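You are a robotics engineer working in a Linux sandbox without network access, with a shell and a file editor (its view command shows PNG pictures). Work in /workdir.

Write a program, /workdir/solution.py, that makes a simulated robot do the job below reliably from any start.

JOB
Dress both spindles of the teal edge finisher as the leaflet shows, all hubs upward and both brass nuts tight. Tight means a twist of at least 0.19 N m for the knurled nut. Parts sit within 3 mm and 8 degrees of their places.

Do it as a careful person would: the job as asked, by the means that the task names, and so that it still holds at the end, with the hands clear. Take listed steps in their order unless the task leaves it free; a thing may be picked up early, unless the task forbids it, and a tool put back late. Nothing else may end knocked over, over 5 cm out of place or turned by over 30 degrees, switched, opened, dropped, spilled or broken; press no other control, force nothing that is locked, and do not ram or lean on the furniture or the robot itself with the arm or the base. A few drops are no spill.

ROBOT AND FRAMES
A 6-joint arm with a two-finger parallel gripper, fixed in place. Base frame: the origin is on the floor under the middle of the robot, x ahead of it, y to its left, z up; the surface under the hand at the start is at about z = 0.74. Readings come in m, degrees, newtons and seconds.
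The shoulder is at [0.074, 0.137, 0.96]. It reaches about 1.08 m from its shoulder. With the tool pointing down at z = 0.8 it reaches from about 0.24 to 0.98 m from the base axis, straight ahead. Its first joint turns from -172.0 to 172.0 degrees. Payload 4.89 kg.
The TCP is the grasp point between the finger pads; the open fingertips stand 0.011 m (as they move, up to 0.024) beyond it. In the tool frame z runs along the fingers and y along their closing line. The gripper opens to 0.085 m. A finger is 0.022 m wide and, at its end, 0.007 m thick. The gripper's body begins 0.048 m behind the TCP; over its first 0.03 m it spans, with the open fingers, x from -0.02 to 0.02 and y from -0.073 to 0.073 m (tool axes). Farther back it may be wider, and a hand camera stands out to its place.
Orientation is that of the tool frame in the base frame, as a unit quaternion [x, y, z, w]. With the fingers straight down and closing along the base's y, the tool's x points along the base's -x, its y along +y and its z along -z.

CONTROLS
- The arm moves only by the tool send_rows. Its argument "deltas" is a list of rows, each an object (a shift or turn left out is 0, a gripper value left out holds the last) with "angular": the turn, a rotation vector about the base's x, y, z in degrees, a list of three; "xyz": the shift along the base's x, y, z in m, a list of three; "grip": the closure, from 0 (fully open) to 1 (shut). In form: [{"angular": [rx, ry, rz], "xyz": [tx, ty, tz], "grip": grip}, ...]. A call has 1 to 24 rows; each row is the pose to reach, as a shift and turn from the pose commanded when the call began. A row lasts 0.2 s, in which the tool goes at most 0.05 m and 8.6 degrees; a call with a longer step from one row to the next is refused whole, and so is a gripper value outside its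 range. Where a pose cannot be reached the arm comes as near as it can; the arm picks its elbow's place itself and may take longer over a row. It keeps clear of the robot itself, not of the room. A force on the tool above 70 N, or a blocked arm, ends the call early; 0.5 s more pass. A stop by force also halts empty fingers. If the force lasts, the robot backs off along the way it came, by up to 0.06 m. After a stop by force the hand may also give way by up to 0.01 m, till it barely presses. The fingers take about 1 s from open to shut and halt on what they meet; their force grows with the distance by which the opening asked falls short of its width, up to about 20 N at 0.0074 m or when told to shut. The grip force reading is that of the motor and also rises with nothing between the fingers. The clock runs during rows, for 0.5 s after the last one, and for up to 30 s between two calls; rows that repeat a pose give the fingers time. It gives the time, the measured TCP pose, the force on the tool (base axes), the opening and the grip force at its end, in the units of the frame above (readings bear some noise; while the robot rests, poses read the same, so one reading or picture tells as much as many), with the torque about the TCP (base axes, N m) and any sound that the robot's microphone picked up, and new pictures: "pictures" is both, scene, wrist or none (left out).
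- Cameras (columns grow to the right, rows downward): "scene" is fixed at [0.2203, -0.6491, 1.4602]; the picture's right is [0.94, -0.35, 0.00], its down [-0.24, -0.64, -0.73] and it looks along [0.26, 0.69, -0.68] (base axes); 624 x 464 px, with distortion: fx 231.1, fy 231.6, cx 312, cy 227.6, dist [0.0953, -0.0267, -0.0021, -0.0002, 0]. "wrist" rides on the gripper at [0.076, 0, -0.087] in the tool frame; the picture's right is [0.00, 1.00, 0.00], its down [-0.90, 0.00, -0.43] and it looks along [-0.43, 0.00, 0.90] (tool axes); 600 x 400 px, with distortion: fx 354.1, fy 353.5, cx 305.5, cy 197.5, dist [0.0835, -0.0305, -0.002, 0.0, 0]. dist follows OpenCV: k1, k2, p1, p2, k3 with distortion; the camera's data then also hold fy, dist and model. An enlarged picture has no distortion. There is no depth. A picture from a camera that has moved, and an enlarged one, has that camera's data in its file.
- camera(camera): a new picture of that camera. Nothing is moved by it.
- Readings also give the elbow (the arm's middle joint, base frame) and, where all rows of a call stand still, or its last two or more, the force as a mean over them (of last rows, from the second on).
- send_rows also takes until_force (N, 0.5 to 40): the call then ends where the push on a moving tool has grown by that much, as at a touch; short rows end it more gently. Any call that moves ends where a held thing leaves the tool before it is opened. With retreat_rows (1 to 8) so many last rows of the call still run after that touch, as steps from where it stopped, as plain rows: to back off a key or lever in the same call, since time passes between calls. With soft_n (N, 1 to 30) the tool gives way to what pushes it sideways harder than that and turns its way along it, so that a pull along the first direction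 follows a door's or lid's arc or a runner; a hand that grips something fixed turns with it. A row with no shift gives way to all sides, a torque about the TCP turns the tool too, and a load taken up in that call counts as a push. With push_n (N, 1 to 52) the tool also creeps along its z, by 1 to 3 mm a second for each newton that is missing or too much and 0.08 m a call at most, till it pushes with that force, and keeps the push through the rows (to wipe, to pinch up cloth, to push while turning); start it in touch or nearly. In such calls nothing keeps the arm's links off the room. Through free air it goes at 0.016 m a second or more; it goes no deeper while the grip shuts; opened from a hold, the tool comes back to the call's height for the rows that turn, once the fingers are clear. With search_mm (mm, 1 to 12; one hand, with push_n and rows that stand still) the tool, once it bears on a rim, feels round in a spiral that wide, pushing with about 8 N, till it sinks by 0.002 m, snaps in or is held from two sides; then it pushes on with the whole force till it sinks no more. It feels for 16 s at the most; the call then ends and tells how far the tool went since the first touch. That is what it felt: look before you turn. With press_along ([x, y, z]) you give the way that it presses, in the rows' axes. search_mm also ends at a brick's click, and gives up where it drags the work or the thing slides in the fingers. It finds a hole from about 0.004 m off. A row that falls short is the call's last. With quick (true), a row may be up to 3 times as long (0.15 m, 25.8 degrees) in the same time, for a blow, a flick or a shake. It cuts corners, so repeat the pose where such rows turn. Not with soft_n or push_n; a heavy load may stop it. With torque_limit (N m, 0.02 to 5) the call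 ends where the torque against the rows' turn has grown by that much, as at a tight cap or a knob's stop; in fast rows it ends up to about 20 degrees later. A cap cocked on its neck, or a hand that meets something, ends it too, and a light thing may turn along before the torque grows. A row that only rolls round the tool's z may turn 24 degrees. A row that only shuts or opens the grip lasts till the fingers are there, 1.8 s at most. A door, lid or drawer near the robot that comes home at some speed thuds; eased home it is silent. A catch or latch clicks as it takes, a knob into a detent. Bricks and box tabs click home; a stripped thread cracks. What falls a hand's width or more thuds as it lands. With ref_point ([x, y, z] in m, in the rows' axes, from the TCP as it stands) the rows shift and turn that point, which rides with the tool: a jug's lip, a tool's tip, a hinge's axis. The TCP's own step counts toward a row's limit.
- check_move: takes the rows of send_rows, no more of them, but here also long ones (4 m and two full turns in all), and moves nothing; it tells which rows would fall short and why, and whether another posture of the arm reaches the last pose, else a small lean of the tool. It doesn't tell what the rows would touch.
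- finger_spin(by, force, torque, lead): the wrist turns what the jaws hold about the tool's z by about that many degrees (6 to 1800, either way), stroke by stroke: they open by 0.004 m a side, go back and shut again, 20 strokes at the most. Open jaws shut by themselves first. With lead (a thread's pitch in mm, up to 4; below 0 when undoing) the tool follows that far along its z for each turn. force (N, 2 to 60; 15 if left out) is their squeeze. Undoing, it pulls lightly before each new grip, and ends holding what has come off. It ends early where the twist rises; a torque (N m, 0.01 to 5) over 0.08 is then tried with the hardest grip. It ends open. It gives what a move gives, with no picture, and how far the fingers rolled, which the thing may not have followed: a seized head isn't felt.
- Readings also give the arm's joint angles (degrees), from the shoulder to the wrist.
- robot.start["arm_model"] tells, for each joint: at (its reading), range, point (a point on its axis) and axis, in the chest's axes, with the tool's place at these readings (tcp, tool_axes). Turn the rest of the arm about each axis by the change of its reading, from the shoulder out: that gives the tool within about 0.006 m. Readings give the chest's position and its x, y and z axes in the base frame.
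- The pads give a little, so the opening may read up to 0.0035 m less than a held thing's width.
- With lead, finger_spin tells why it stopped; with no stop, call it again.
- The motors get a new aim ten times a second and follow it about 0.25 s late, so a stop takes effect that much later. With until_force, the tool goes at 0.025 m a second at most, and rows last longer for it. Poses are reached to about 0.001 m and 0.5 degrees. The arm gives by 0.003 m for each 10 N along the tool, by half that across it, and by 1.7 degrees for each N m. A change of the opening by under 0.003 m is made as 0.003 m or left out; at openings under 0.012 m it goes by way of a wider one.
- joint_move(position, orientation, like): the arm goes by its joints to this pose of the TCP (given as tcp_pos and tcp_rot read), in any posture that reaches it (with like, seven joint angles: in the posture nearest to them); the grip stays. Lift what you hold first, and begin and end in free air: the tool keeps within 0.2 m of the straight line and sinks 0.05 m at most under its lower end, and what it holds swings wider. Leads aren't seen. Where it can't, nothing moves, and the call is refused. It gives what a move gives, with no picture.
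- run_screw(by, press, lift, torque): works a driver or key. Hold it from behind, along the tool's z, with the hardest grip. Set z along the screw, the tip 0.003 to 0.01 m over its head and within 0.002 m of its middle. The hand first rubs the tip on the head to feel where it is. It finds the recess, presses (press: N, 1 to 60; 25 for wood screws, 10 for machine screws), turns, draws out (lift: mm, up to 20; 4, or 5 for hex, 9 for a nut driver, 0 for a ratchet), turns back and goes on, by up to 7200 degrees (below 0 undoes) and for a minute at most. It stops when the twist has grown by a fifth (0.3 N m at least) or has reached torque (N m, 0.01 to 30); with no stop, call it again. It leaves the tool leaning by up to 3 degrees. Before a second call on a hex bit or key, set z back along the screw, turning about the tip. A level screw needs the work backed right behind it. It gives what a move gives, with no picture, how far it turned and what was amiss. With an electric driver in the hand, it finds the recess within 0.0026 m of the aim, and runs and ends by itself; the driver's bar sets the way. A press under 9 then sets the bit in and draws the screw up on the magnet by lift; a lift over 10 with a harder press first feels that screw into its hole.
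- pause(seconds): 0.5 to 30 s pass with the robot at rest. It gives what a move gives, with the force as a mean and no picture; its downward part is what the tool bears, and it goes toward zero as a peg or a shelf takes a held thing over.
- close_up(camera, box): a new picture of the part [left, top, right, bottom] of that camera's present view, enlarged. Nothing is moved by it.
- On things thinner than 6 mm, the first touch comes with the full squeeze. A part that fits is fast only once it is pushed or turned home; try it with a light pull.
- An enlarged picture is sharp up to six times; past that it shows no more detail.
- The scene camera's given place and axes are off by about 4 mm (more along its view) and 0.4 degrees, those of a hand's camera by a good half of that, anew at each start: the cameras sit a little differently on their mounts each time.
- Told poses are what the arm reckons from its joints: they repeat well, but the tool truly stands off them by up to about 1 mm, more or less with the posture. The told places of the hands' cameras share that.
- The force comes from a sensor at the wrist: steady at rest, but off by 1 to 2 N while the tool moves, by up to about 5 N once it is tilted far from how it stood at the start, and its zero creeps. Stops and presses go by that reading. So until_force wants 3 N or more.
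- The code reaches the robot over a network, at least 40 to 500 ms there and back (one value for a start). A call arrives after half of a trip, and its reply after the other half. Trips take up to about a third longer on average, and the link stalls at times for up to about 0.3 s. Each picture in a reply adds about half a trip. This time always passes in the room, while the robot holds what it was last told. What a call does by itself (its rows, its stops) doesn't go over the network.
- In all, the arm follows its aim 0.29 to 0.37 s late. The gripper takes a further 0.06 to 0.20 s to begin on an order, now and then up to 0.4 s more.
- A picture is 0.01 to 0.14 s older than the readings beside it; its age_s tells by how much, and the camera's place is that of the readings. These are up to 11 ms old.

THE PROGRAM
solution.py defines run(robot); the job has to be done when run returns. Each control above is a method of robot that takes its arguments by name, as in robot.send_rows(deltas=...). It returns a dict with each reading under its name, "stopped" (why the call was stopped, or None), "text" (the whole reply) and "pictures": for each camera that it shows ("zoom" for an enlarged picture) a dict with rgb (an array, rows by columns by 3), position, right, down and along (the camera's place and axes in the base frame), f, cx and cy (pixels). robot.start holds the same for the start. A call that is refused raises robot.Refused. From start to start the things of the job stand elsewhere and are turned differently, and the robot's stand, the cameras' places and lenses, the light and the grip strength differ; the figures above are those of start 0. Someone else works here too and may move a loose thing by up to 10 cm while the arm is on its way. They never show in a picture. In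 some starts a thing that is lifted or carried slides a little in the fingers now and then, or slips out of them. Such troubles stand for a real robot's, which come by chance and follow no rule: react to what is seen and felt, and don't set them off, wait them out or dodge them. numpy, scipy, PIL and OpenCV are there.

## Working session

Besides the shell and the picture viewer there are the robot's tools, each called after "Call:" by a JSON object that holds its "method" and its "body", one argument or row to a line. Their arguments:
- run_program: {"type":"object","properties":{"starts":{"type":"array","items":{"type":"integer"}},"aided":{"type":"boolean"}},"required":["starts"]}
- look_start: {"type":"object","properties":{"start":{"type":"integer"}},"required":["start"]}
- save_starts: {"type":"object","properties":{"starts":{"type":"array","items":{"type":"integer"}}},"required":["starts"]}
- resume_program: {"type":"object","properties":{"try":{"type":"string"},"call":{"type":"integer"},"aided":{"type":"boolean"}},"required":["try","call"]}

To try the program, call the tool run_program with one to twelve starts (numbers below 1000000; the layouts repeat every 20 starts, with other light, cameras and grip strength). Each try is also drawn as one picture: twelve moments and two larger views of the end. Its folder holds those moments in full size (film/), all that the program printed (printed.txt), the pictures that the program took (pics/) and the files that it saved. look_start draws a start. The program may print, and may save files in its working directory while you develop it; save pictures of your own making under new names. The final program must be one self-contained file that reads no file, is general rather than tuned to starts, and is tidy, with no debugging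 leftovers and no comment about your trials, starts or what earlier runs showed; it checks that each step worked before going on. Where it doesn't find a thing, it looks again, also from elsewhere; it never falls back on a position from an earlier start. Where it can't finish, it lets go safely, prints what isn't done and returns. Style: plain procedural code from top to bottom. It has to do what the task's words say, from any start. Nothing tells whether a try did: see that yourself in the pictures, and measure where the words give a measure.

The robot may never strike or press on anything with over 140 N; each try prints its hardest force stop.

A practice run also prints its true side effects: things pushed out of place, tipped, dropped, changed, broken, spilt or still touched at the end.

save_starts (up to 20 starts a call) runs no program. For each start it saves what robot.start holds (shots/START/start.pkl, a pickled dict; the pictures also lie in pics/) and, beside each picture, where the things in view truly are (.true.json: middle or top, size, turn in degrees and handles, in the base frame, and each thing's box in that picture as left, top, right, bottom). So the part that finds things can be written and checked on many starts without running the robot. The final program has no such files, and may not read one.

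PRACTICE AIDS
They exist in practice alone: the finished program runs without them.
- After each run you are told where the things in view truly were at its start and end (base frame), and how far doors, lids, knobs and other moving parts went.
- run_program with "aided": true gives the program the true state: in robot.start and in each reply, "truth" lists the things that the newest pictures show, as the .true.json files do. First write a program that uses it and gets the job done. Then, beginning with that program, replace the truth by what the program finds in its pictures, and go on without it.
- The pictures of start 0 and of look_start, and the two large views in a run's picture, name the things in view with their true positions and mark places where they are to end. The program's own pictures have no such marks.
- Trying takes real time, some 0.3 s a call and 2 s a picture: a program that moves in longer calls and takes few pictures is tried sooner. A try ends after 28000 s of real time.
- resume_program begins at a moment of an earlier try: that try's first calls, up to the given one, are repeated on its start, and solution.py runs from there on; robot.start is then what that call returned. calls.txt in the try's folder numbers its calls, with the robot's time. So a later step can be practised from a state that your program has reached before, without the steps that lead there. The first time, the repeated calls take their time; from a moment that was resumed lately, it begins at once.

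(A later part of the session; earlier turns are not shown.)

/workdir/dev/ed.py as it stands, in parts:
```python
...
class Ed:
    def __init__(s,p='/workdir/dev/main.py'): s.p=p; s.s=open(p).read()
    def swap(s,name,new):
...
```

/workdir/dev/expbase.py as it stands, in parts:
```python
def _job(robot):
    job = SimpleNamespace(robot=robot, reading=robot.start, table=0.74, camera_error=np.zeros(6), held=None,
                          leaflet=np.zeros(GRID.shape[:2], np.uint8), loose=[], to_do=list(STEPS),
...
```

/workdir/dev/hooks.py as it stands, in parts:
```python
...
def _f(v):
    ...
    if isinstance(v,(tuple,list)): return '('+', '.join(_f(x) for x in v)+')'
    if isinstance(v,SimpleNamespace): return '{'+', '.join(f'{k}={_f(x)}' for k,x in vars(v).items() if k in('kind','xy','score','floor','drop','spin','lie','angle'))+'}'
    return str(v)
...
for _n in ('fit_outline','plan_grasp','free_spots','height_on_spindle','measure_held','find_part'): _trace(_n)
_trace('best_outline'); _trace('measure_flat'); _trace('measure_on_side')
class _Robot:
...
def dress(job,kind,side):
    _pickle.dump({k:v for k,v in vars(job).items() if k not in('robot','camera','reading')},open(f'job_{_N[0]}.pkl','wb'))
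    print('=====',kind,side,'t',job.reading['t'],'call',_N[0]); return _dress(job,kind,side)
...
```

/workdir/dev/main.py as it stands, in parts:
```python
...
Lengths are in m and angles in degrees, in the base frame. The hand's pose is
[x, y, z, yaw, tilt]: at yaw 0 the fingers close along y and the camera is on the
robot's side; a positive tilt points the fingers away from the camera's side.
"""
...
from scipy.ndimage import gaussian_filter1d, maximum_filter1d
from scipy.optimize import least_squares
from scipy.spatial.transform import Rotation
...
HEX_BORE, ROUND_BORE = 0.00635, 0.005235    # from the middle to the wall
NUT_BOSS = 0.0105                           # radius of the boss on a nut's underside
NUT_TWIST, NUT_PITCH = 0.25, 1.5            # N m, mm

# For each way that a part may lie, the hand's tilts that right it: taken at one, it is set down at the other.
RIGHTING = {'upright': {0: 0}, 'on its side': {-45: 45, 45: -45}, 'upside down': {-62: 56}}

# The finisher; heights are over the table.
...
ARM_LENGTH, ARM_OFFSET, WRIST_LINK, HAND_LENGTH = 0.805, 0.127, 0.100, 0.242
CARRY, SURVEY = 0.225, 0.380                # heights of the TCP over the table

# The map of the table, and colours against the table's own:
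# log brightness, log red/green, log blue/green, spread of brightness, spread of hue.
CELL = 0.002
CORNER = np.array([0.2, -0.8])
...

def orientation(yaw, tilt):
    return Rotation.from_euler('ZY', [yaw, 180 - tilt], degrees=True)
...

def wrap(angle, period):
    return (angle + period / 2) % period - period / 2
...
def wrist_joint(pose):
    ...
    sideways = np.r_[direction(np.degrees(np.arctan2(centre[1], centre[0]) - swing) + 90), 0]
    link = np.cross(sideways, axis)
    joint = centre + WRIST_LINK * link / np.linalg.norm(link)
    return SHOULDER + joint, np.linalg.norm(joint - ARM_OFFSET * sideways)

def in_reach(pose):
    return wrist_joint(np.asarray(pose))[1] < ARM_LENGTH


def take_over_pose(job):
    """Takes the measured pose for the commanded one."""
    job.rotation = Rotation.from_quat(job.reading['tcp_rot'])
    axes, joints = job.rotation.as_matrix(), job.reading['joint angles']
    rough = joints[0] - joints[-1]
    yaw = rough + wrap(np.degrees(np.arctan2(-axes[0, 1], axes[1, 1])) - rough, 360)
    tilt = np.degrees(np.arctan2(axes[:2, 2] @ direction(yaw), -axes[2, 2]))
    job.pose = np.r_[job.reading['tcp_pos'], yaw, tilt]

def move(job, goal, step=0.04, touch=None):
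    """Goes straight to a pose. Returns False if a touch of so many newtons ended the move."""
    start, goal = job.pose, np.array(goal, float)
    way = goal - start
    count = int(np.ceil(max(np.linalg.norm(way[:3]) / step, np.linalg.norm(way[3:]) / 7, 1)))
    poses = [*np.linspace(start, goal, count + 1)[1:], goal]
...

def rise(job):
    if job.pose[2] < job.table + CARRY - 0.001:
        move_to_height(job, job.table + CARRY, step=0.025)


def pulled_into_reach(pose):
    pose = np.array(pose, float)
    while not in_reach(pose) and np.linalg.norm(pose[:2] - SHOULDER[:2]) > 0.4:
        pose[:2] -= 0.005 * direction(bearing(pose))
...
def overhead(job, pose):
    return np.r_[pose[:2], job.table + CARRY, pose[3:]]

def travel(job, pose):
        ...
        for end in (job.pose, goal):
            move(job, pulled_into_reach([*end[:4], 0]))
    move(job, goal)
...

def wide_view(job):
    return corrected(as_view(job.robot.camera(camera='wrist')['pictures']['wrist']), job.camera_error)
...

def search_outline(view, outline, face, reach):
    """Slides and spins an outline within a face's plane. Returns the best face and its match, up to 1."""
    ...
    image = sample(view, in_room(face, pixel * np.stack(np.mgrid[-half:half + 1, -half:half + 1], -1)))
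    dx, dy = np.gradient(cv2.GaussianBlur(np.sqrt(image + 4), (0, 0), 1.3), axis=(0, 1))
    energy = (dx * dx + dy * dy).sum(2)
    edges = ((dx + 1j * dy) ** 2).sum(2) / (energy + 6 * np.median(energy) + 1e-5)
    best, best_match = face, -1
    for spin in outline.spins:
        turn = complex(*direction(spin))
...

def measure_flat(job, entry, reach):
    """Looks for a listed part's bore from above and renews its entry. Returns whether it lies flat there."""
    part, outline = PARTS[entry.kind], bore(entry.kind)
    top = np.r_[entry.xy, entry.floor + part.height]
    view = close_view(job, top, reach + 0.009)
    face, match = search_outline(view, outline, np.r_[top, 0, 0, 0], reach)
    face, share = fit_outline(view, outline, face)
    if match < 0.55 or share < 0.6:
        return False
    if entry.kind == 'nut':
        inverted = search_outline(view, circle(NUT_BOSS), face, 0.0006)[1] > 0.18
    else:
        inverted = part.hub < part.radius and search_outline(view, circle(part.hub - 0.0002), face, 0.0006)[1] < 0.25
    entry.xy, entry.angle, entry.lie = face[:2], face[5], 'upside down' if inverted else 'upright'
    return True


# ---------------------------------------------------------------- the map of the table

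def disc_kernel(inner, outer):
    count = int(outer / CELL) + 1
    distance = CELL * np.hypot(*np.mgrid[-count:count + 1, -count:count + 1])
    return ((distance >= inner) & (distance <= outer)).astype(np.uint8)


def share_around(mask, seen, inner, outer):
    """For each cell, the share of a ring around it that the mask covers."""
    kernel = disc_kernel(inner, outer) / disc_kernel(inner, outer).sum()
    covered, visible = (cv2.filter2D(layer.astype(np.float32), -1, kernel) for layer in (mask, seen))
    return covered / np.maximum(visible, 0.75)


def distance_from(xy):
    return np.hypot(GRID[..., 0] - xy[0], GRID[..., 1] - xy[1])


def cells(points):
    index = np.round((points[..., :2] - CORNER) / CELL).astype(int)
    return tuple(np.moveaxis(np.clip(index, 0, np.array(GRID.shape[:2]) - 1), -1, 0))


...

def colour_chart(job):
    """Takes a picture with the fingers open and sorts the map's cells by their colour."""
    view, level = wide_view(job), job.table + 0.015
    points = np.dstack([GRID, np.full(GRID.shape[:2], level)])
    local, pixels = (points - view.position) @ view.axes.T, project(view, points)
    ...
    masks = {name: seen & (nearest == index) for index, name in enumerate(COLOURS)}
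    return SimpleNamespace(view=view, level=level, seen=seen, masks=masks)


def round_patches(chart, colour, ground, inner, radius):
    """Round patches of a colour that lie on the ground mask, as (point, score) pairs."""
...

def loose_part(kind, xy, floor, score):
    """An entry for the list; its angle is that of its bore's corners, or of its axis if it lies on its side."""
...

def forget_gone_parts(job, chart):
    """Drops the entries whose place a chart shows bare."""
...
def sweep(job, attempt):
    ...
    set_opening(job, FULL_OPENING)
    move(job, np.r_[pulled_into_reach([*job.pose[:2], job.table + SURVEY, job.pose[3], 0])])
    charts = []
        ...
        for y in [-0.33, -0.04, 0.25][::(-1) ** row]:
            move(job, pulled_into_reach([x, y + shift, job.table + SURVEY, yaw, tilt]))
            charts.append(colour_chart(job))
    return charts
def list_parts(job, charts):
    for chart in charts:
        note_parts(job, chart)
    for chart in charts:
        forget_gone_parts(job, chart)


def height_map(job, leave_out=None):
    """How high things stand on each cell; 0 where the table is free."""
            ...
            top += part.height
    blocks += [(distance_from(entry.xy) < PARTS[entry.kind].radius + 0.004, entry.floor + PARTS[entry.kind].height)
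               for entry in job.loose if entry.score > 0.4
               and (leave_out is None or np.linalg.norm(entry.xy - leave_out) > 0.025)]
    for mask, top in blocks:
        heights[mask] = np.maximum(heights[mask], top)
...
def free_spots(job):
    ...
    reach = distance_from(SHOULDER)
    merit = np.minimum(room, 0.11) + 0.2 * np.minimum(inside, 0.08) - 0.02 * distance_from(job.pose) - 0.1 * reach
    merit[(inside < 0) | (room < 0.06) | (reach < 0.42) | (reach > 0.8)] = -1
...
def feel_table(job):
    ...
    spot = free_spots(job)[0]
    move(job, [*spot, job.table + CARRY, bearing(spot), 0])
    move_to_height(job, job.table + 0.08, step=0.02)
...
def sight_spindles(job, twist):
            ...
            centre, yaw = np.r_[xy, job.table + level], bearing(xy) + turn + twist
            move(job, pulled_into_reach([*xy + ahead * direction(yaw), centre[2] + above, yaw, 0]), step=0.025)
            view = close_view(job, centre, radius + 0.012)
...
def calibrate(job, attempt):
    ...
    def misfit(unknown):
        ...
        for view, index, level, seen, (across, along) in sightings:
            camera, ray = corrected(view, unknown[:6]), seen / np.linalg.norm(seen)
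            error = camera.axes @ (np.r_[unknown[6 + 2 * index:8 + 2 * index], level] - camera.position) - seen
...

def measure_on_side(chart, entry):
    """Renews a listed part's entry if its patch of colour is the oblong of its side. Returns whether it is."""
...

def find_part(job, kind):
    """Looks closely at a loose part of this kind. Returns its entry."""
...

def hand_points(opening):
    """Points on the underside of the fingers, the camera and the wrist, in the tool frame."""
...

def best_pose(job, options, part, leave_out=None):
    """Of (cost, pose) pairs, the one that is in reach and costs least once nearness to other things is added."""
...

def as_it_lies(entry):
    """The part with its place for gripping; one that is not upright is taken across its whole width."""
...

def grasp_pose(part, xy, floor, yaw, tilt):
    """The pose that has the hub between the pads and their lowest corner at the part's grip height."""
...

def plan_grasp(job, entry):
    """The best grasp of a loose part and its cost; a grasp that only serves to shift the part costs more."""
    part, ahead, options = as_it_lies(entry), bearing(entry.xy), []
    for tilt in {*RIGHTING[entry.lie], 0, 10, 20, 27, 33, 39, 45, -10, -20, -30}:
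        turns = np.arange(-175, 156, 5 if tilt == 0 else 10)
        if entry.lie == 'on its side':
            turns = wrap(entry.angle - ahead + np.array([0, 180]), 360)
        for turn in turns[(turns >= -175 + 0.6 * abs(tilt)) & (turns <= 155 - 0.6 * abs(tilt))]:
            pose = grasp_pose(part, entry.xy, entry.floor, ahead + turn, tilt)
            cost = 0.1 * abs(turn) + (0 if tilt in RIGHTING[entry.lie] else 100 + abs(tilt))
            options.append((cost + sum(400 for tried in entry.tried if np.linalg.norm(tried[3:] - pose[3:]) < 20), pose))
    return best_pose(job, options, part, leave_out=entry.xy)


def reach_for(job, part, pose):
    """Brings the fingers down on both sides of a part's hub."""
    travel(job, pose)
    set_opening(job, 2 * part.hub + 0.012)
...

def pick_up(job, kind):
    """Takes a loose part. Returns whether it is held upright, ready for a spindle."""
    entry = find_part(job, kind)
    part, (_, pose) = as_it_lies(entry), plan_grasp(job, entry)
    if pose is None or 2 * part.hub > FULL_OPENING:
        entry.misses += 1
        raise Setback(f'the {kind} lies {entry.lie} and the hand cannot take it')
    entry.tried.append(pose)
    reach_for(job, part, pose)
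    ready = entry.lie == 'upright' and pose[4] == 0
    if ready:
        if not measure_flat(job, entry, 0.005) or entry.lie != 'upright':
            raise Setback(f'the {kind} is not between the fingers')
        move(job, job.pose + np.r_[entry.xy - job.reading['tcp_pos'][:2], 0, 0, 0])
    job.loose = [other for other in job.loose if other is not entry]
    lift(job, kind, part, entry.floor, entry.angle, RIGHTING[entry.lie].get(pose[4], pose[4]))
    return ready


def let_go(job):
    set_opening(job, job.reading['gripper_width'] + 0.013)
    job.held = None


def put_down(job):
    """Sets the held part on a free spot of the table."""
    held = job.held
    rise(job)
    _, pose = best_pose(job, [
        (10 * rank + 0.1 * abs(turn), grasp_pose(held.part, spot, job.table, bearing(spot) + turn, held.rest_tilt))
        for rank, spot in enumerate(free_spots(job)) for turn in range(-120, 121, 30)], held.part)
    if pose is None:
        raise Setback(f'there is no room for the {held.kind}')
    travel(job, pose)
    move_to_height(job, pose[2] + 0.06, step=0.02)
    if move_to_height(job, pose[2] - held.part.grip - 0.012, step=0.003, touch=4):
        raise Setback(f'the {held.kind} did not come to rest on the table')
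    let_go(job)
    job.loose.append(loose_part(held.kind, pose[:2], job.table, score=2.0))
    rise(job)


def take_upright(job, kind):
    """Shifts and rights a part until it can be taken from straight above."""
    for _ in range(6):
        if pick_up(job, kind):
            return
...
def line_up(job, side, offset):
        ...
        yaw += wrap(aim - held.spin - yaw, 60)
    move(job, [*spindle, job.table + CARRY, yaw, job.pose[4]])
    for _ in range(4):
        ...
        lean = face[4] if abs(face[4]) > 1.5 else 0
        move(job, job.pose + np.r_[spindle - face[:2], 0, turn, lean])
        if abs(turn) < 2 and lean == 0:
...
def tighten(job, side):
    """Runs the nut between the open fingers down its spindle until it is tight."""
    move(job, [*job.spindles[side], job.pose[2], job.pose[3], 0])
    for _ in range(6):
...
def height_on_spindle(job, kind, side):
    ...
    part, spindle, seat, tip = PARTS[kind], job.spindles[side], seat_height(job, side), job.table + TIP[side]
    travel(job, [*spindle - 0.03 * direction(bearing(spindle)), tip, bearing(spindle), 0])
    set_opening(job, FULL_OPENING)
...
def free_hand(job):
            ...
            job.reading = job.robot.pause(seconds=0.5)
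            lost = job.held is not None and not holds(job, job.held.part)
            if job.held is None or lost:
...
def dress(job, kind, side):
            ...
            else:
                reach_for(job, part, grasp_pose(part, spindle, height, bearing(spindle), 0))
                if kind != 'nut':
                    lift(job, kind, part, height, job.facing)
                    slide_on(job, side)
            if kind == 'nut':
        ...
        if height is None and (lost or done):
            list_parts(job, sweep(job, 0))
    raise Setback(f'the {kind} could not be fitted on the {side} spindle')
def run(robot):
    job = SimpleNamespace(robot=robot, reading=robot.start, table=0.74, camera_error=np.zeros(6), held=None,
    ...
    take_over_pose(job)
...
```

```bash
cd /workdir; cp dev/main.py dev/main_v3.py; cat > /tmp/e1.py <<'E'
import sys; sys.path.insert(0,'/workdir/dev')
from ed import Ed
e=Ed()
e.rep('''[x, y, z, yaw, tilt]: at yaw 0 the fingers close along y and the camera is on the
robot's side; a positive tilt points the fingers away from the camera's side.''',
'''[x, y, z, yaw, tilt, bank]: at yaw 0 the fingers close along y and the camera is on the
robot's side; a positive tilt points the fingers ahead, a positive bank to the left.''')
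e.rep('import least_squares','import least_squares, minimize')
e.rep('''NUT_BOSS = 0.0105                           # radius of the boss on a nut's underside
''','''BOSS_RADIUS, BOSS_HEIGHT = 0.0105, 0.005    # of the boss on a nut's underside
''')
e.rep('''# For each way that a part may lie, the hand's tilts that right it: taken at one, it is set down at the other.
RIGHTING = {'upright': {0: 0}, 'on its side': {-45: 45, 45: -45}, 'upside down': {-62: 56}}
''','''# width: of what is gripped; slack: how much too high the hand may stop; slide: a shift before the fingers close;
# rest: tilt and bank for setting the part down; level: whether it then stands upright.
Grasp = namedtuple('Grasp', 'pose width opening slack slide rest level')
''')
e.rep('''CARRY, SURVEY = 0.225, 0.380                # heights of the TCP over the table
''','''CARRY, SURVEY = 0.225, 0.380                # heights of the TCP over the table
TILTS = (-62, -45, -30, -20, -10, 0, 10, 20, 27, 33, 39, 45, 56)
PINCH_BANK, PINCH_OPENING = 52, 0.040       # for taking a wheel by its edge
UP = np.array([0.0, 0.0, 1.0])
''')
e.swap('orientation','''
def pose_at(xy, z, yaw, tilt=0, bank=0):
    return np.array([xy[0], xy[1], z, yaw, tilt, bank], float)


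def orientation(yaw, tilt=0, bank=0):
    return Rotation.from_euler('ZYX', [yaw, 180 - tilt, -bank], degrees=True)
''')
e.rep('wrist_joint(np.asarray(pose))[1]','wrist_joint(pose)[1]')
e.swap('take_over_pose','''
def take_over_pose(job):
    """Takes the measured pose for the commanded one."""
    job.rotation = Rotation.from_quat(job.reading['tcp_rot'])
    yaw, pitch, bank = (job.rotation * orientation(0).inv()).as_euler('ZYX', degrees=True)
    rough = job.reading['joint angles'][0] - job.reading['joint angles'][-1]
    job.pose = np.r_[job.reading['tcp_pos'], rough + wrap(yaw - rough, 360), -pitch, bank]
''')
e.rep('''    start, goal = job.pose, np.array(goal, float)
    way = goal - start
''','''    start, way = job.pose, goal - job.pose
''')
e.swap('rise','''
def rise(job):
    if job.pose[2] < job.table + job.carry - 0.001:
        move_to_height(job, job.table + job.carry, step=0.025)
''')
e.rep("    pose = np.array(pose, float)\n    while not in_reach","    pose = pose.copy()\n    while not in_reach")
e.rep("return np.r_[pose[:2], job.table + CARRY, pose[3:]]","return np.r_[pose[:2], job.table + job.carry, pose[3:]]")
e.rep("move(job, pulled_into_reach([*end[:4], 0]))","move(job, pulled_into_reach(pose_at(end, end[2], end[3])))")
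e.swap('holds','''
def holds(job, width):
    return -0.005 < job.reading['gripper_width'] - width < 0.012 and job.reading['grasp_force'] > 5
''')
e.rep('''def search_outline(view, outline, face, reach):''','''def edge_map(image, blur):
    """For each pixel a complex number: how clear an edge is there, up to 1, at twice its normal's angle."""
    dx, dy = np.gradient(cv2.GaussianBlur(np.sqrt(image + 4), (0, 0), blur), axis=(0, 1))
    energy = (dx * dx + dy * dy).sum(2)
    return ((dx + 1j * dy) ** 2).sum(2) / (energy + 6 * np.median(energy) + 1e-5)


def search_outline(view, outline, face, reach):''')
e.rep('''    dx, dy = np.gradient(cv2.GaussianBlur(np.sqrt(image + 4), (0, 0), 1.3), axis=(0, 1))
    energy = (dx * dx + dy * dy).sum(2)
    edges = ((dx + 1j * dy) ** 2).sum(2) / (energy + 6 * np.median(energy) + 1e-5)
    best, best_match = face, -1
''','''    edges, best, best_match = edge_map(image, 1.3), face, -1
''')
e.swap('measure_flat','''
def measure_flat(job, entry, reach):
    """Looks for a listed part's bore from above and renews its entry. Returns whether it lies flat there."""
    top, outline = np.r_[entry.xy, entry.floor + PARTS[entry.kind].height], bore(entry.kind)
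    view = close_view(job, top, reach + 0.009)
    face, match = search_outline(view, outline, np.r_[top, 0, 0, 0], reach)
    face, share = fit_outline(view, outline, face)
    if match < 0.55 or share < 0.6:
        return False
    entry.xy, entry.spin = face[:2], face[5]
    return True


# ---------------------------------------------------------------- the pose of a part that has fallen

def cylinders(kind):
    """A part's cylinders as (radius, lower end, upper end) about its middle, the widest first."""
    part = PARTS[kind]
    bottom, top = -part.height / 2, part.height / 2
    if kind == 'nut':
        return [(part.radius, bottom + BOSS_HEIGHT, top), (BOSS_RADIUS, bottom, bottom + BOSS_HEIGHT)]
    if part.hub == part.radius:
        return [(part.radius, bottom, top)]
    return [(part.radius, bottom, bottom + part.disc), (part.hub, bottom + part.disc, top)]


def leaning(lean, towards):
    return np.r_[np.sin(np.radians(lean)) * direction(towards), np.cos(np.radians(lean))]


def resting_height(kind, axis):
    """How far a part's middle lies over its lowest point."""
    return max(radius * np.hypot(*axis[:2]) - end * axis[2] for radius, *ends in cylinders(kind) for end in ends)


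def visible_edges(kind, axis, sight):
    """Short strokes, about a part's middle, along the edges that show from the direction of sight."""
    facing, side = axis @ sight, unit(np.cross(axis, sight))
    front, face = np.cross(side, axis), np.copysign(PARTS[kind].height / 2, facing)
    around = direction(np.interp(range(41), [0, 2, 14, 16, 40], [-90, -90, 90, 90, 450]))
    depth = np.interp(range(41), [0, 2, 14, 16], [0, 1, 1, 0])
    widest, *disc_ends = cylinders(kind)[0]
    strokes = []
    for radius, low, high in [*cylinders(kind), (ROUND_BORE if kind == 'nut' else 1.05 * HEX_BORE, face, face)]:
        level = low + (high - low) * (depth if facing < 0 else 1 - depth)
        to_disc = (np.mean(disc_ends) - level) / facing
        passes = np.linalg.norm(radius * around + np.outer(to_disc, [front @ sight, 0]), axis=1)
        shown = (to_disc < 0) | (passes > widest - 1e-4)
        line = radius * around @ [front, side] + np.outer(level, axis)
        strokes.append(np.stack([line[:-1], line[1:]], 1)[shown[:-1] & shown[1:]])
    return np.concatenate(strokes)


def edge_match(views, kind, middles, axis):
    """How well a part fits the views' edges at each of some nearby places; parallel lines count for nothing."""
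    middle, total = middles.mean(0), 0
    for view in views:
        ends = project(view, middle + visible_edges(kind, axis, unit(view.position - middle)))
        strokes = (ends[:, 1] - ends[:, 0]) @ [1j, 1]
        weights, normals = np.sqrt(abs(strokes)), -np.exp(2j * np.angle(strokes))
        template = weights * (normals - np.average(normals, weights=weights)) / weights.sum()
        pixels = ends.mean(1) + (project(view, middles) - project(view, middle))[:, None]
        edges = cv2.remap(view.edges, pixels.astype(np.float32), None, cv2.INTER_LINEAR)
        total = total + edges[..., 0] @ template.real + edges[..., 1] @ template.imag
    return total / len(views)


def fit_pose(views, kind, xy, floors):
    """Tries every lean on these floors near a place and refines the best. Returns match, middle and axis."""
    places = np.r_[xy, 0] + 0.002 * np.mgrid[-12:13, -12:13, :1].reshape(3, -1).T
    guesses = []
    for lean in range(0, 181, 10):
        for towards in np.linspace(0, 360, int(36 * np.sin(np.radians(lean))) + 1, endpoint=False):
            for floor in floors:
                middles = places + (floor + resting_height(kind, leaning(lean, towards))) * UP
                match = edge_match(views, kind, middles, leaning(lean, towards))
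                guesses.append((match.max(), *middles[match.argmax()], lean, towards))
    fits = [minimize(lambda pose: -edge_match(views, kind, pose[None, :3], leaning(*pose[3:]))[0], guess,
                     method='Nelder-Mead', options={'xatol': 0.1, 'fatol': 1e-3, 'initial_simplex': np.vstack(
                         [guess, guess + np.diag([0.002, 0.002, 0.003, 6, 10])])})
            for guess in np.array(sorted(guesses)[-15:])[:, 1:]]
    best = min(fits, key=lambda fit: fit.fun)
    return -best.fun, best.x[:3], leaning(*best.x[3:])


def with_edges(view, point):
    millimetre = 0.001 * view.focal[0] / np.linalg.norm(view.position - point)
    edges = edge_map(view.rgb, max(0.8, 0.35 * millimetre))
    view.edges = cv2.GaussianBlur(np.dstack([edges.real, edges.imag]), (0, 0), 0.7 * millimetre)
    return view
''')
e.rep('''def wrap(angle, period):''','''def unit(vector):
    return vector / np.linalg.norm(vector)


def wrap(angle, period):''')
e.rep('''    link = np.cross(sideways, axis)
    joint = centre + WRIST_LINK * link / np.linalg.norm(link)
''','''    joint = centre + WRIST_LINK * unit(np.cross(sideways, axis))
''')
e.rep("camera, ray = corrected(view, unknown[:6]), seen / np.linalg.norm(seen)","camera, ray = corrected(view, unknown[:6]), unit(seen)")
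# charts
e.rep('''def colour_chart(job):
    """Takes a picture with the fingers open and sorts the map's cells by their colour."""
    view, level = wide_view(job), job.table + 0.015
''','''def colour_chart(job, picture):
    """Sorts the map's cells by their colour in a picture that was taken with the fingers open."""
    view, level = corrected(as_view(picture), job.camera_error), job.table + 0.015
''')
e.rep("return SimpleNamespace(view=view, level=level, seen=seen, masks=masks)","return SimpleNamespace(picture=picture, view=view, level=level, seen=seen, tone=tone, masks=masks)")
e.swap('wide_view','''
def wide_picture(job):
    return job.robot.camera(camera='wrist')['pictures']['wrist']
''')
e.swap('round_patches','''
def peaks(score, spacing):
    """The places and heights of a map's highest peaks."""
    found = []
    while score.max() > 0.25 and len(found) < 6:
        xy = GRID[np.unravel_index(score.argmax(), score.shape)]
        found.append((xy, float(score.max())))
        score = score * (distance_from(xy) > spacing)
    return found


def round_patches(chart, colour, ground, inner, radius):
    """Round patches of a colour that lie on the ground mask, as (point, score) pairs."""
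    own = chart.masks[colour] | chart.masks['white'] & (colour == 'steel')
    around = share_around(1.0 * ground - own, chart.seen, radius + 0.005, radius + 0.015)
    score = cv2.GaussianBlur(share_around(own, chart.seen, inner, radius - 0.002) * around, (0, 0), 1.5)
    return [(np.r_[xy, chart.level], height) for xy, height in peaks(score, 2 * radius)]
''')
e.swap('loose_part','''
def loose_part(kind, xy, floor, score, settled=False):
    """An entry for the list. A settled part is known to stand upright; floor is where its underside then is."""
    return SimpleNamespace(kind=kind, xy=xy, floor=floor, axis=UP, spin=0, score=score, settled=settled,
                           misses=0, tried=[])
''')
e.rep('''def forget_gone_parts(job, chart):''','''def note_changes(job, kind, charts):
    """Lists the places that look otherwise than at first: a part that has fallen may not show its own colour."""
    radius, changed, seen = PARTS[kind].radius, 0, 0
    for chart, picture in zip(charts, job.first_pictures):
        difference = (chart.tone - colour_chart(job, picture).tone) / [0.2, 0.06, 0.06]
        changed, seen = changed + chart.seen * (np.linalg.norm(difference, axis=2) > 1), seen + chart.seen
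    change = changed / np.maximum(seen, 1)
    for entry in job.loose:
        if entry.score > 0.6:
            change[distance_from(entry.xy) < PARTS[entry.kind].radius + 0.008] = 0
    for xy, score in peaks(share_around(change, seen > 0, 0, 0.8 * radius), 2 * radius):
        job.loose.append(loose_part(kind, xy, job.table, 0.25 + 0.3 * score))


def forget_gone_parts(job, chart):''')
e.rep("move(job, np.r_[pulled_into_reach([*job.pose[:2], job.table + SURVEY, job.pose[3], 0])])","move(job, pulled_into_reach(pose_at(job.pose, job.table + SURVEY, job.pose[3])))")
e.rep('''            move(job, pulled_into_reach([x, y + shift, job.table + SURVEY, yaw, tilt]))
            charts.append(colour_chart(job))''','''            move(job, pulled_into_reach(pose_at((x, y + shift), job.table + SURVEY, yaw, tilt)))
            charts.append(colour_chart(job, wide_picture(job)))''')
e.rep('''    blocks += [(distance_from(entry.xy) < PARTS[entry.kind].radius + 0.004, entry.floor + PARTS[entry.kind].height)
               for entry in job.loose if entry.score > 0.4
               and (leave_out is None or np.linalg.norm(entry.xy - leave_out) > 0.025)]
''','''    for entry in job.loose:
        if entry.score > 0.55 and (leave_out is None or np.linalg.norm(entry.xy - leave_out) > 0.025):
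            part, distance = PARTS[entry.kind], distance_from(entry.xy) - 0.004
            blocks += [(distance < part.radius, entry.floor + part.disc), (distance < part.hub, entry.floor + part.height)]
''')
e.rep("- 0.02 * distance_from(job.pose) - 0.1 * reach","- 0.1 * (distance_from(job.pose) + reach)")
e.rep("move(job, [*spot, job.table + CARRY, bearing(spot), 0])","move(job, pose_at(spot, job.table + CARRY, bearing(spot)))")
e.rep("move(job, pulled_into_reach([*xy + ahead * direction(yaw), centre[2] + above, yaw, 0]), step=0.025)","move(job, pulled_into_reach(pose_at(xy + ahead * direction(yaw), centre[2] + above, yaw)), step=0.025)")
e.rep('''            for chart in charts:
                note_leaflet(job, chart)
            find_spindles(job, charts)
            list_parts(job, charts)
''','''            job.first_pictures = job.first_pictures or [chart.picture for chart in charts]
            for chart in charts:
                note_leaflet(job, chart)
            find_spindles(job, charts)
            list_parts(job, charts)
            for entry in job.loose:
                entry.settled = True
''')
# picking up
e.drop('measure_on_side'); e.drop('as_it_lies')
i=e.s.index('def find_part('); j=e.s.index('def hand_points('); e.s=e.s[:i]+e.s[j:]
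e.swap('best_pose','''
def least_crowded(job, options, opening, leave_out=None):
    """Of (cost, pose, ...) options, the one in reach that costs least once nearness to other things is added."""
    heights = height_map(job, leave_out)
    margins = [(cv2.dilate(heights, disc_kernel(0, margin)), penalty) for margin, penalty
               in ((0.002, 3000), (0.005, 300), (0.008, 60), (0.012, 15), (0.02, 10))]
    hand, plans = hand_points(opening), []
    forearm = np.array([[*radius * direction(angle), -0.065] for radius in (0.025, 0.06) for angle in range(0, 360, 30)])
    for cost, pose, *more in options:
        joint = wrist_joint(pose)[0]
        if in_reach(pose) and in_reach(overhead(job, pose)) and joint[2] > job.table + 0.09:
            points = np.vstack([pose[:3] + orientation(*pose[3:]).apply(hand), joint + forearm])
            under = cells(points)
            cost += sum(penalty for layer, penalty in margins if (layer[under] > points[:, 2]).any())
            plans.append((cost, pose, *more))
    return min(plans, key=lambda plan: plan[0], default=None)


def measure_fallen(job, entry):
    """Looks at a listed part from three sides and renews its entry, however it lies. Returns whether it is there."""
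    part, point, views = PARTS[entry.kind], np.r_[entry.xy, entry.floor + 0.02], []
    for turn in np.array([-110, 0, 110]) + [0, 35, -35][entry.misses % 3]:
        yaws = bearing(entry.xy) + turn * np.array([1, 0.75, 0.5, 0])
        _, pose = least_crowded(job, [
            (40 * rank, pulled_into_reach(pose_at(entry.xy - 0.06 * direction(yaw), job.table + CARRY, yaw)))
            for rank, yaw in enumerate(yaws)], FULL_OPENING)
        travel(job, pose)
        views.append(with_edges(close_view(job, point, part.radius + 0.045), point))
    match, middle, axis = fit_pose(views, entry.kind, entry.xy, job.table + np.array([0, 0.017, HOUSING_TOP]))
    if match < 0.27 or any(np.linalg.norm(middle[:2] - spindle) < 0.02 for spindle in job.spindles.values()):
        return False
    if axis[2] < 0 and len(cylinders(entry.kind)) == 1:
        axis = -axis
    entry.xy, entry.floor = middle[:2], middle[2] - part.height / 2
    entry.axis = axis if np.hypot(*axis[:2]) > 0.09 else np.sign(axis[2]) * UP
    return True


def find_part(job, kind):
    """Looks closely at a loose part of this kind. Returns its entry."""
    sweeps = 0
    for _ in range(16):
        entry = max((entry for entry in job.loose if entry.kind == kind),
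                    key=lambda entry: entry.score - 0.25 * entry.misses, default=None)
        if entry is None or entry.score - 0.25 * entry.misses < 0.2:
            if sweeps == 3:
                break
            look_around(job, kind, sweeps)
            sweeps += 1
            continue
        travel(job, pulled_into_reach(pose_at(entry.xy, 0, bearing(entry.xy)) + np.r_[0, 0, job.table + CARRY, 0, 0, 0]))
        set_opening(job, FULL_OPENING)
        list_parts(job, [colour_chart(job, wide_picture(job))])
        if any(entry is other for other in job.loose):
            if entry.settled and measure_flat(job, entry, 0.009) or measure_fallen(job, entry):
                return entry
            entry.misses += 1
    raise Setback(f'no {kind} is to be seen')
''')
e.rep("travel(job, pulled_into_reach(pose_at(entry.xy, 0, bearing(entry.xy)) + np.r_[0, 0, job.table + CARRY, 0, 0, 0]))","travel(job, pulled_into_reach(pose_at(entry.xy, job.table + CARRY, bearing(entry.xy))))")
e.rep('''def height_map(job, leave_out=None):''','''def look_around(job, kind, attempt):
    """Renews the list when a part of this kind has gone astray."""
    charts = sweep(job, attempt)
    list_parts(job, charts)
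    if attempt == 0:
        note_changes(job, kind, charts)
        list_parts(job, charts)


def height_map(job, leave_out=None):''')
e.swap('grasp_pose','''
def pad_pose(point, depth, width, yaw, tilt, lean=0):
    """The pose that has a point between the pads, so far over their lowest corner along an axis with that lean."""
    edge = 1 if tilt >= lean else -1
    inset = np.interp(abs(tilt - lean), [10, 20, 39, 45, 62], [0.011, 0.0055, 0.0025, 0.0025, -0.004])
    in_tool = [0.011 * edge, 0, finger_reach(width)] + orientation(0, tilt - lean).inv().apply([edge * inset, 0, depth])
    return np.r_[point - orientation(yaw, tilt).apply(in_tool), yaw, tilt, 0]


def side_grasp(kind, middle, axis, yaw, tilt):
    """A grasp across the hub or, if a small part is far from upright, across its whole width; and its cost."""
    part, lean = PARTS[kind], np.degrees(np.arctan2(-axis[:2] @ direction(yaw), axis[2]))
    relative = wrap(tilt - lean, 360)
    if axis[2] < 0.8 and 'wheel' not in kind:
        point = middle + axis * np.mean(cylinders(kind)[0][1:])
        depth = min(point[2] - middle[2] + resting_height(kind, axis) - 0.002, 0.012)
        width, slack, pose = 2 * part.radius, 0.004, pad_pose(point, depth, 2 * part.radius, yaw, tilt)
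    elif abs(relative) < 47:
        width, slack = 2 * part.hub, min(part.height - part.grip - 0.005, 0.008)
        pose = pad_pose(middle, part.height / 2 - part.grip, width, yaw, tilt, lean)
    else:
        return None
    rest = np.clip(relative, min(TILTS), max(TILTS))
    left = abs(relative - rest)
    if left > 64:  # it would not topple upright, so it is only shifted
        rest, left = tilt, 200
    cost = 0 if tilt == lean == 0 else 100 + abs(tilt) + 2 * left
    return cost, Grasp(pose, width, width + 0.012, slack, np.zeros(2), (rest, 0), left == 0)


def edge_grasp(kind, middle, axis, yaw, bank):
    """A grasp with one finger under the rim of a wheel that lies hub down, for turning it over; and its cost."""
    part, inward = PARTS[kind], direction(yaw + np.copysign(90, bank))
    outward = unit(np.cross(axis, np.cross(axis, np.r_[inward, 0])))
    corner = middle + axis * cylinders(kind)[0][2] + part.radius * outward - np.r_[0.007 * inward, 0.0105]
    if corner[2] < middle[2] - resting_height(kind, axis):
        return None
    in_tool = [0, -np.copysign(PINCH_OPENING / 2 + 0.007, bank), finger_reach(PINCH_OPENING)]
    pose = np.r_[corner - orientation(yaw, 0, bank).apply(in_tool), yaw, 0, bank]
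    return 200, Grasp(pose, part.disc, PINCH_OPENING, 0.004, 0.011 * inward, (0, -bank), False)
''')
e.swap('plan_grasp','''
def plan_grasp(job, entry):
    """The best grasp of a loose part and its cost; a grasp that only serves to shift or right it costs more."""
    middle, ahead, options = np.r_[entry.xy, entry.floor + PARTS[entry.kind].height / 2], bearing(entry.xy), []
    by_edge = 'wheel' in entry.kind and entry.axis[2] < -0.3
    for slant in (-PINCH_BANK, PINCH_BANK) if by_edge else TILTS:
        for turn in range(-175, 156, 5):
            across = abs(entry.axis[:2] @ direction(ahead + turn + (0 if by_edge else 90)))
            if across < 0.15 and -175 + 0.6 * abs(slant) <= turn <= 155 - 0.6 * abs(slant):
                plan = (edge_grasp if by_edge else side_grasp)(entry.kind, middle, entry.axis, ahead + turn, slant)
                if plan:
                    cost, grasp = plan
                    repeats = sum(np.linalg.norm(tried[3:] - grasp.pose[3:]) < 20 for tried in entry.tried)
                    options.append((cost + 0.1 * abs(turn) + 100 * across + 400 * repeats, grasp.pose, grasp))
    best = options and least_crowded(job, options, options[0][2].opening, leave_out=entry.xy)
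    return (best[0], best[2]) if best else (np.inf, None)
''')
e.swap('reach_for','''
def reach_for(job, grasp):
    """Brings the open fingers down to their place."""
    travel(job, grasp.pose)
    set_opening(job, grasp.opening)
    move(job, grasp.pose, step=0.005, touch=5)
    if job.pose[2] - grasp.pose[2] > grasp.slack:
        raise Setback('the hand met something on its way down')
''')
e.swap('lift','''
def lift(job, entry, grasp):
    """Closes the fingers on a part and raises it; higher if it is a wheel that hangs aslant."""
    set_opening(job, 0)
    if not holds(job, grasp.width):
        raise Setback(f'the fingers did not close on the {entry.kind}')
    middle = np.r_[entry.xy, entry.floor + PARTS[entry.kind].height / 2]
    job.held = SimpleNamespace(kind=entry.kind, grasp=grasp, drop=job.reading['tcp_pos'][2] - entry.floor,
                               middle=job.rotation.inv().apply(middle - job.pose[:3]), spin=entry.spin - job.pose[3])
    job.loose = [other for other in job.loose if other is not entry and np.linalg.norm(other.xy - entry.xy) > 0.025]
    job.carry = CARRY + 0.07 * ('wheel' in entry.kind and entry.axis[2] < 0.9)
    rise(job)
''')
e.swap('pick_up','''
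def pick_up(job, kind):
    """Takes a loose part. Returns whether it is held upright, ready for a spindle."""
    entry = find_part(job, kind)
    _, grasp = plan_grasp(job, entry)
    entry.settled = False
    if grasp is None:
        entry.misses += 1
        raise Setback(f'the hand cannot take the {kind} as it lies')
    entry.tried.append(grasp.pose)
    reach_for(job, grasp)
    ready, slide = entry.axis[2] == 1 and grasp.pose[4] == 0, grasp.slide
    if ready:
        if not measure_flat(job, entry, 0.005):
            raise Setback(f'the {kind} is not between the fingers')
        slide = entry.xy - job.reading['tcp_pos'][:2]
    move(job, job.pose + np.r_[slide, 0, 0, 0, 0], step=0.005)
    lift(job, entry, grasp)
    return ready
''')
e.swap('let_go','''
def let_go(job):
    set_opening(job, FULL_OPENING if abs(job.pose[5]) > 20 else job.reading['gripper_width'] + 0.013)
    job.held, job.carry = None, CARRY
''')
e.swap('put_down','''
def put_down(job):
    """Sets the held part on a free spot of the table, as nearly upright as the hand can turn it."""
    held, part, options = job.held, PARTS[job.held.kind], []
    rise(job)
    for rank, spot in enumerate(free_spots(job)):
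        for turn in range(-120, 121, 30):
            angles = bearing(spot) + turn, *held.grasp.rest
            place = np.r_[spot, job.table + part.height / 2] - orientation(*angles).apply(held.middle)
            options.append((10 * rank + 0.1 * abs(turn), np.r_[place, angles], spot))
    best = least_crowded(job, options, held.grasp.opening)
    if best is None:
        raise Setback(f'there is no room for the {held.kind}')
    _, pose, spot = best
    travel(job, pose)
    move_to_height(job, pose[2] + 0.07, step=0.02)
    if move_to_height(job, pose[2] - 0.015, step=0.003, touch=4):
        raise Setback(f'the {held.kind} did not come to rest on the table')
    let_go(job)
    job.loose.append(loose_part(held.kind, spot, job.table, score=2.0, settled=held.grasp.level))
    rise(job)
''')
e.rep("move(job, [*spindle, job.table + CARRY, yaw, job.pose[4]])","move(job, pose_at(spindle, job.table + CARRY, yaw, job.pose[4]))")
e.rep("np.r_[spindle - face[:2], 0, turn, lean])","np.r_[spindle - face[:2], 0, turn, lean, 0])")
e.rep("move(job, [*job.spindles[side], job.pose[2], job.pose[3], 0])","move(job, pose_at(job.spindles[side], job.pose[2], job.pose[3]))")
e.rep("travel(job, [*spindle - 0.03 * direction(bearing(spindle)), tip, bearing(spindle), 0])","travel(job, pose_at(spindle - 0.03 * direction(bearing(spindle)), tip, bearing(spindle)))")
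e.rep("not holds(job, job.held.part)","not holds(job, job.held.grasp.width)")
e.rep('''                reach_for(job, part, grasp_pose(part, spindle, height, bearing(spindle), 0))
                if kind != 'nut':
                    lift(job, kind, part, height, job.facing)
''','''                _, grasp = side_grasp(kind, np.r_[spindle, height + part.height / 2], UP, bearing(spindle), 0)
                reach_for(job, grasp)
                if kind != 'nut':
                    lift(job, loose_part(kind, spindle, height, 0), grasp)
''')
e.rep("list_parts(job, sweep(job, 0))","look_around(job, kind, 0)")
e.rep('''                          leaflet=np.zeros(GRID.shape[:2], np.uint8), loose=[], to_do=list(STEPS),
                          dressed={'left': [], 'right': []})''','''                          carry=CARRY, first_pictures=None, leaflet=np.zeros(GRID.shape[:2], np.uint8), loose=[],
                          to_do=list(STEPS), dressed={'left': [], 'right': []})''')
e.save()
E
python3 /tmp/e1.py && python3 -m pyflakes dev/main.py 2>&1 | head; wc -l dev/main.py
python3 - <<'E'
import sys; sys.path.insert(0,'dev')
from main import *
for a in [(0,0,0),(30,20,0),(30,0,52),(-100,-40,0),(100,0,-52)]:
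    R=orientation(*a); print(a,np.round(R.apply([0,0,1]),2),np.round(R.apply([0,1,0]),2),np.round((R*orientation(0).inv()).as_euler('ZYX',degrees=True),1))
E
```

```text
python3.13: No module named pyflakes
1097 dev/main.py
(0, 0, 0) [ 0.  0. -1.] [0. 1. 0.] [0. 0. 0.]
(30, 20, 0) [ 0.3   0.17 -0.94] [-0.5   0.87  0.  ] [ 30. -20.   0.]
(30, 0, 52) [-0.39  0.68 -0.62] [-0.31  0.53  0.79] [30.  0. 52.]
(-100, -40, 0) [ 0.11  0.63 -0.77] [ 0.98 -0.17 -0.  ] [-100.   40.    0.]
(100, 0, -52) [ 0.78  0.14 -0.62] [-0.61 -0.11 -0.79] [100.   0. -52.]
```

```bash
cd /workdir; sed -i "s/_trace('measure_on_side')/_trace('measure_fallen'); _trace('fit_pose')/; s/'lie','angle'/'axis','settled','misses'/; s/not in('robot','camera','reading')/not in('robot','camera','reading','first_pictures')/g" dev/hooks.py
python3 - <<'E'
s=open('dev/expbase.py').read()
s=s.replace("held=None,","held=None, carry=CARRY, first_pictures=None,"); open('dev/expbase.py','w').write(s)
s=open('dev/odd.py').read()
s=s.replace("main.wide_view=lambda job:as_view(pic(f)); return colour_chart(job)","return colour_chart(job,pic(f))"); open('dev/odd.py','w').write(s)
E
cat > dev/t16.py <<'E'
import sys,time; sys.path.insert(0,'dev')
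from odd import *
from multiprocessing import Pool
from t14 import cases
def work(case):
    cv2.setNumThreads(1); d,t,xy,fs,err,table=case; t0=time.time(); k=t['name']
    views=[with_edges(corrected(as_view(pic(f)),err),np.r_[xy,table+0.02]) for f in fs]
    m,mid,ax=fit_pose(views,k,xy,table+np.array([0,0.017,0.05]))
    g=np.mgrid[-2:3,-2:3,-6:7].reshape(3,-1).T*0.001
    other=edge_match(views,k,mid+g,-ax).max()
    return f"{d} {k:14s} true {t['tilt']:4d} est {np.degrees(np.arccos(ax[2])):6.1f} score {m:.2f} flipped {other:.2f} err {np.round(1000*(mid-t['centre']))} {time.time()-t0:.0f}s"
if __name__=='__main__':
    for t in Pool(2).map(work,list(cases()),1): print(t)
E
OMP_NUM_THREADS=1 OPENBLAS_NUM_THREADS=1 python3 dev/t16.py
```

```text
200 flange         true  168 est  167.5 score 0.61 flipped 0.25 err [-0.  1. -1.] 8s
200 nut            true   90 est   90.6 score 0.32 flipped 0.13 err [ 1.  0. -1.] 7s
200 burnisher      true  180 est    0.5 score 0.60 flipped 0.60 err [ 0.  1. -0.] 6s
200 bristle wheel  true   19 est   18.3 score 0.50 flipped 0.27 err [ 0.  0. -2.] 8s
200 felt wheel     true   52 est   53.2 score 0.48 flipped 0.23 err [-0.  1. -1.] 8s
200 nut            true    0 est    2.2 score 0.55 flipped 0.30 err [ 0.  0. -1.] 7s
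200 cotton wheel   true    5 est    6.1 score 0.63 flipped 0.36 err [-0.  0. -1.] 8s
202 nut            true   49 est   48.9 score 0.55 flipped 0.30 err [ 1.  0. -2.] 7s
202 burnisher      true  180 est    0.7 score 0.65 flipped 0.65 err [ 1.  1. -2.] 6s
202 spacer         true   90 est  131.4 score 0.23 flipped 0.23 err [-1.  0. -1.] 6s
202 bristle wheel  true   35 est   32.6 score 0.46 flipped 0.20 err [ 0.  1. -2.] 8s
202 felt wheel     true   21 est   22.1 score 0.70 flipped 0.45 err [ 0.  1. -2.] 7s
202 nut            true    0 est    0.6 score 0.63 flipped 0.36 err [ 1.  0. -2.] 8s
204 spacer         true   90 est   90.7 score 0.46 flipped 0.46 err [ 0.  0. -1.] 6s
204 bristle wheel  true   16 est   15.1 score 0.56 flipped 0.24 err [ 0.  0. -2.] 8s
204 felt wheel     true   54 est   55.4 score 0.54 flipped 0.29 err [ 0.  0. -0.] 7s
204 nut            true   49 est   47.7 score 0.56 flipped 0.26 err [-0.  0. -1.] 8s
204 cotton wheel   true   18 est   18.7 score 0.73 flipped 0.44 err [ 0.  0. -1.] 8s
205 burnisher      true  180 est    0.6 score 0.55 flipped 0.55 err [-1.  1. -1.] 6s
205 spacer         true   90 est   89.7 score 0.40 flipped 0.40 err [-0.  1. -1.] 6s
205 bristle wheel  true   33 est   33.1 score 0.41 flipped 0.21 err [-0. -1. -1.] 7s
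205 felt wheel     true    0 est    1.0 score 0.54 flipped 0.37 err [-1. -0. -2.] 8s
205 nut            true  180 est  179.8 score 0.56 flipped 0.52 err [-0.  1. -1.] 8s
205 cotton wheel   true   50 est   50.9 score 0.47 flipped 0.25 err [-1.  0. -1.] 7s
210 burnisher      true  180 est  179.6 score 0.57 flipped 0.57 err [ 0. -0. -1.] 7s
210 spacer         true   90 est   90.0 score 0.34 flipped 0.34 err [-0. -1. -1.] 6s
210 bristle wheel  true   36 est   36.1 score 0.47 flipped 0.25 err [-1.  0. -1.] 8s
210 felt wheel     true   17 est   17.5 score 0.59 flipped 0.34 err [-1.  0. -2.] 8s
210 nut            true  120 est  121.9 score 0.37 flipped 0.19 err [-0. -0. -2.] 7s
210 cotton wheel   true   21 est   22.7 score 0.56 flipped 0.31 err [-1. -1. -1.] 8s
212 flange         true  164 est  163.4 score 0.56 flipped 0.20 err [ 1.  0. -2.] 8s
212 nut            true  127 est  126.1 score 0.33 flipped 0.16 err [ 1.  0. -1.] 8s
212 burnisher      true   40 est  139.9 score 0.50 flipped 0.50 err [ 1.  1. -1.] 6s
212 spacer         true  180 est  178.8 score 0.41 flipped 0.41 err [ 1.  1. -2.] 6s
212 bristle wheel  true   19 est   19.3 score 0.44 flipped 0.23 err [ 1.  0. -2.] 8s
212 nut            true    0 est    1.9 score 0.60 flipped 0.35 err [ 1.  1. -2.] 8s
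212 cotton wheel   true   24 est   24.9 score 0.58 flipped 0.37 err [ 2.  0. -2.] 8s
219 flange         true   -1 est  111.6 score 0.59 flipped 0.30 err [-3. -1.  1.] 7s
```

```bash
cd /workdir; cat > dev/t17.py <<'E'
import sys,time; sys.path.insert(0,'dev')
from odd import *
def test(d,job,F,a,b,truth):
    first=[c for c in sorted(F) if 'wrist' in F[c]][:9]; last=[c for c in sorted(F) if a<c<=b and 'wrist' in F[c]]
    job.first_pictures=[pic(F[c]) for c in first]; job.carry=CARRY; charts=[chart_of(job,F[c]) for c in last]
    job.loose=[]; job.to_do=list(STEPS); list_parts(job,charts); base=list(job.loose)
    print(d,'junk',[(e.kind,np.round(e.xy,2).tolist(),round(e.score,2)) for e in base if min(np.linalg.norm(e.xy-t['centre'][:2]) for t in truth)>0.06])
    for t in truth:
        if t['centre'][2]<0.7: continue
        xy=np.array(t['centre'][:2]); col=[e for e in base if e.kind==t['name'] and np.linalg.norm(e.xy-xy)<0.03]
        if col and max(e.score for e in col)>0.6: continue
        job.loose=list(base); note_changes(job,t['name'],charts); n=len(job.loose)-len(base)
        for c in charts: forget_gone_parts(job,c)
        new=[e for e in job.loose if not any(e is b for b in base)]
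        print('   ',t['name'],t['tilt'],t['centre'],'colour',[(round(e.score,2),round(1000*np.linalg.norm(e.xy-xy))) for e in col],'change',n,[(round(e.score,2),round(1000*np.linalg.norm(e.xy-xy))) for e in new])
for d,D,F,job in load('runs/027_start*'): test(d,job,F,D['sweep'],D['sweep_end'],D['truth'])
d='runs/024_start219'; F=files(d); job=SimpleNamespace(**pickle.load(open(d+'/job_64.pkl','rb')))
test(d,job,F,135,155,[{'name':'flange','centre':[0.741,-0.072,0.762],'tilt':106}])
E
python3 dev/t17.py
```

```text
runs/027_start200 junk [('flange', [0.28, -0.02], 0.45), ('bristle wheel', [0.35, 0.55], 0.36), ('flange', [0.28, 0.24], 0.44)]
    cotton wheel 5 [0.722, -0.092, 0.804] colour [] change 6 [(0.54, 23), (0.46, 227)]
    felt wheel 52 [0.799, 0.118, 0.783] colour [] change 6 [(0.55, 234), (0.47, 5)]
    nut 5 [0.681, -0.083, 0.815] colour [] change 6 []
runs/027_start202 junk [('flange', [0.28, -0.02], 0.36), ('bristle wheel', [0.35, 0.53], 0.33)]
    bristle wheel 35 [0.817, 0.121, 0.781] colour [(0.6, 7)] change 6 [(0.54, 624), (0.52, 19)]
    cotton wheel 0 [0.665, -0.432, 0.754] colour [(0.45, 3)] change 6 [(0.54, 52), (0.52, 592)]
    felt wheel 21 [0.669, -0.486, 0.768] colour [(0.54, 11)] change 6 [(0.55, 15), (0.54, 646)]
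    spacer 90 [0.783, 0.029, 0.753] colour [] change 6 [(0.55, 518)]
    nut 0 [0.706, -0.418, 0.764] colour [(0.44, 5)] change 6 [(0.55, 85), (0.55, 106)]
runs/027_start204 junk [('bristle wheel', [0.35, 0.53], 0.34)]
    flange 180 [0.633, -0.099, 0.747] colour [(0.51, 9)] change 6 []
    felt wheel 5 [0.712, -0.188, 0.757] colour [(0.32, 1)] change 6 [(0.44, 120)]
runs/027_start205 junk [('flange', [0.28, -0.02], 0.43), ('bristle wheel', [0.37, 0.52], 0.4), ('flange', [0.28, 0.22], 0.31)]
    bristle wheel 31 [0.728, 0.188, 0.779] colour [(0.58, 11)] change 6 [(0.55, 8), (0.53, 344), (0.52, 96)]
    cotton wheel 50 [0.754, -0.16, 0.787] colour [(0.5, 14)] change 6 [(0.55, 352), (0.53, 25), (0.52, 353)]
    felt wheel 0 [0.826, 0.187, 0.753] colour [(0.5, 4)] change 6 [(0.55, 112), (0.54, 344), (0.53, 22)]
runs/027_start210 junk [('flange', [0.28, -0.02], 0.56), ('bristle wheel', [0.35, 0.53], 0.29), ('nut', [0.99, 0.48], 0.43)]
    bristle wheel 4 [0.689, -0.195, 0.759] colour [(0.53, 5)] change 6 [(0.54, 13), (0.54, 319)]
    cotton wheel 21 [0.794, 0.094, 0.798] colour [(0.45, 24)] change 6 [(0.54, 318), (0.54, 26)]
    felt wheel 17 [0.686, -0.156, 0.799] colour [(0.47, 25)] change 6 [(0.54, 275), (0.54, 52)]
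    nut 120 [0.836, 0.118, 0.759] colour [] change 6 []
runs/027_start212 junk [('flange', [0.28, -0.02], 0.35), ('bristle wheel', [0.38, 0.52], 0.39), ('flange', [0.29, 0.22], 0.28), ('nut', [0.99, 0.53], 0.42)]
    bristle wheel 18 [0.906, -0.25, 0.77] colour [(0.45, 14)] change 6 [(0.55, 99), (0.55, 10)]
    cotton wheel 24 [0.817, -0.237, 0.773] colour [(0.44, 9)] change 6 [(0.55, 9), (0.55, 92)]
    felt wheel 0 [0.891, -0.191, 0.753] colour [(0.44, 2)] change 6 [(0.55, 100), (0.55, 67)]
    spacer 180 [0.843, -0.111, 0.746] colour [(0.44, 20)] change 6 []
runs/024_start219 junk [('spacer', [0.71, -0.46], 0.84), ('felt wheel', [0.69, -0.33], 0.9), ('cotton wheel', [0.84, -0.37], 0.92), ('flange', [0.43, -0.48], 0.28), ('bristle wheel', [0.74, 0.1], 0.9), ('burnisher', [0.75, 0.22], 0.9), ('nut', [0.77, 0.36], 0.87), ('felt wheel', [0.27, 0.21], 0.25), ('bristle wheel', [0.39, 0.48], 0.42), ('flange', [0.42, 0.34], 0.47), ('nut', [0.87, -0.15], 0.83), ('nut', [0.78, -0.37], 0.28), ('nut', [0.87, -0.18], 0.72), ('flange', [0.79, -0.72], 0.32), ('nut', [0.92, -0.16], 0.82), ('flange', [0.72, -0.32], 0.32)]
    flange 106 [0.741, -0.072, 0.762] colour [] change 4 [(0.48, 6), (0.38, 124)]
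```

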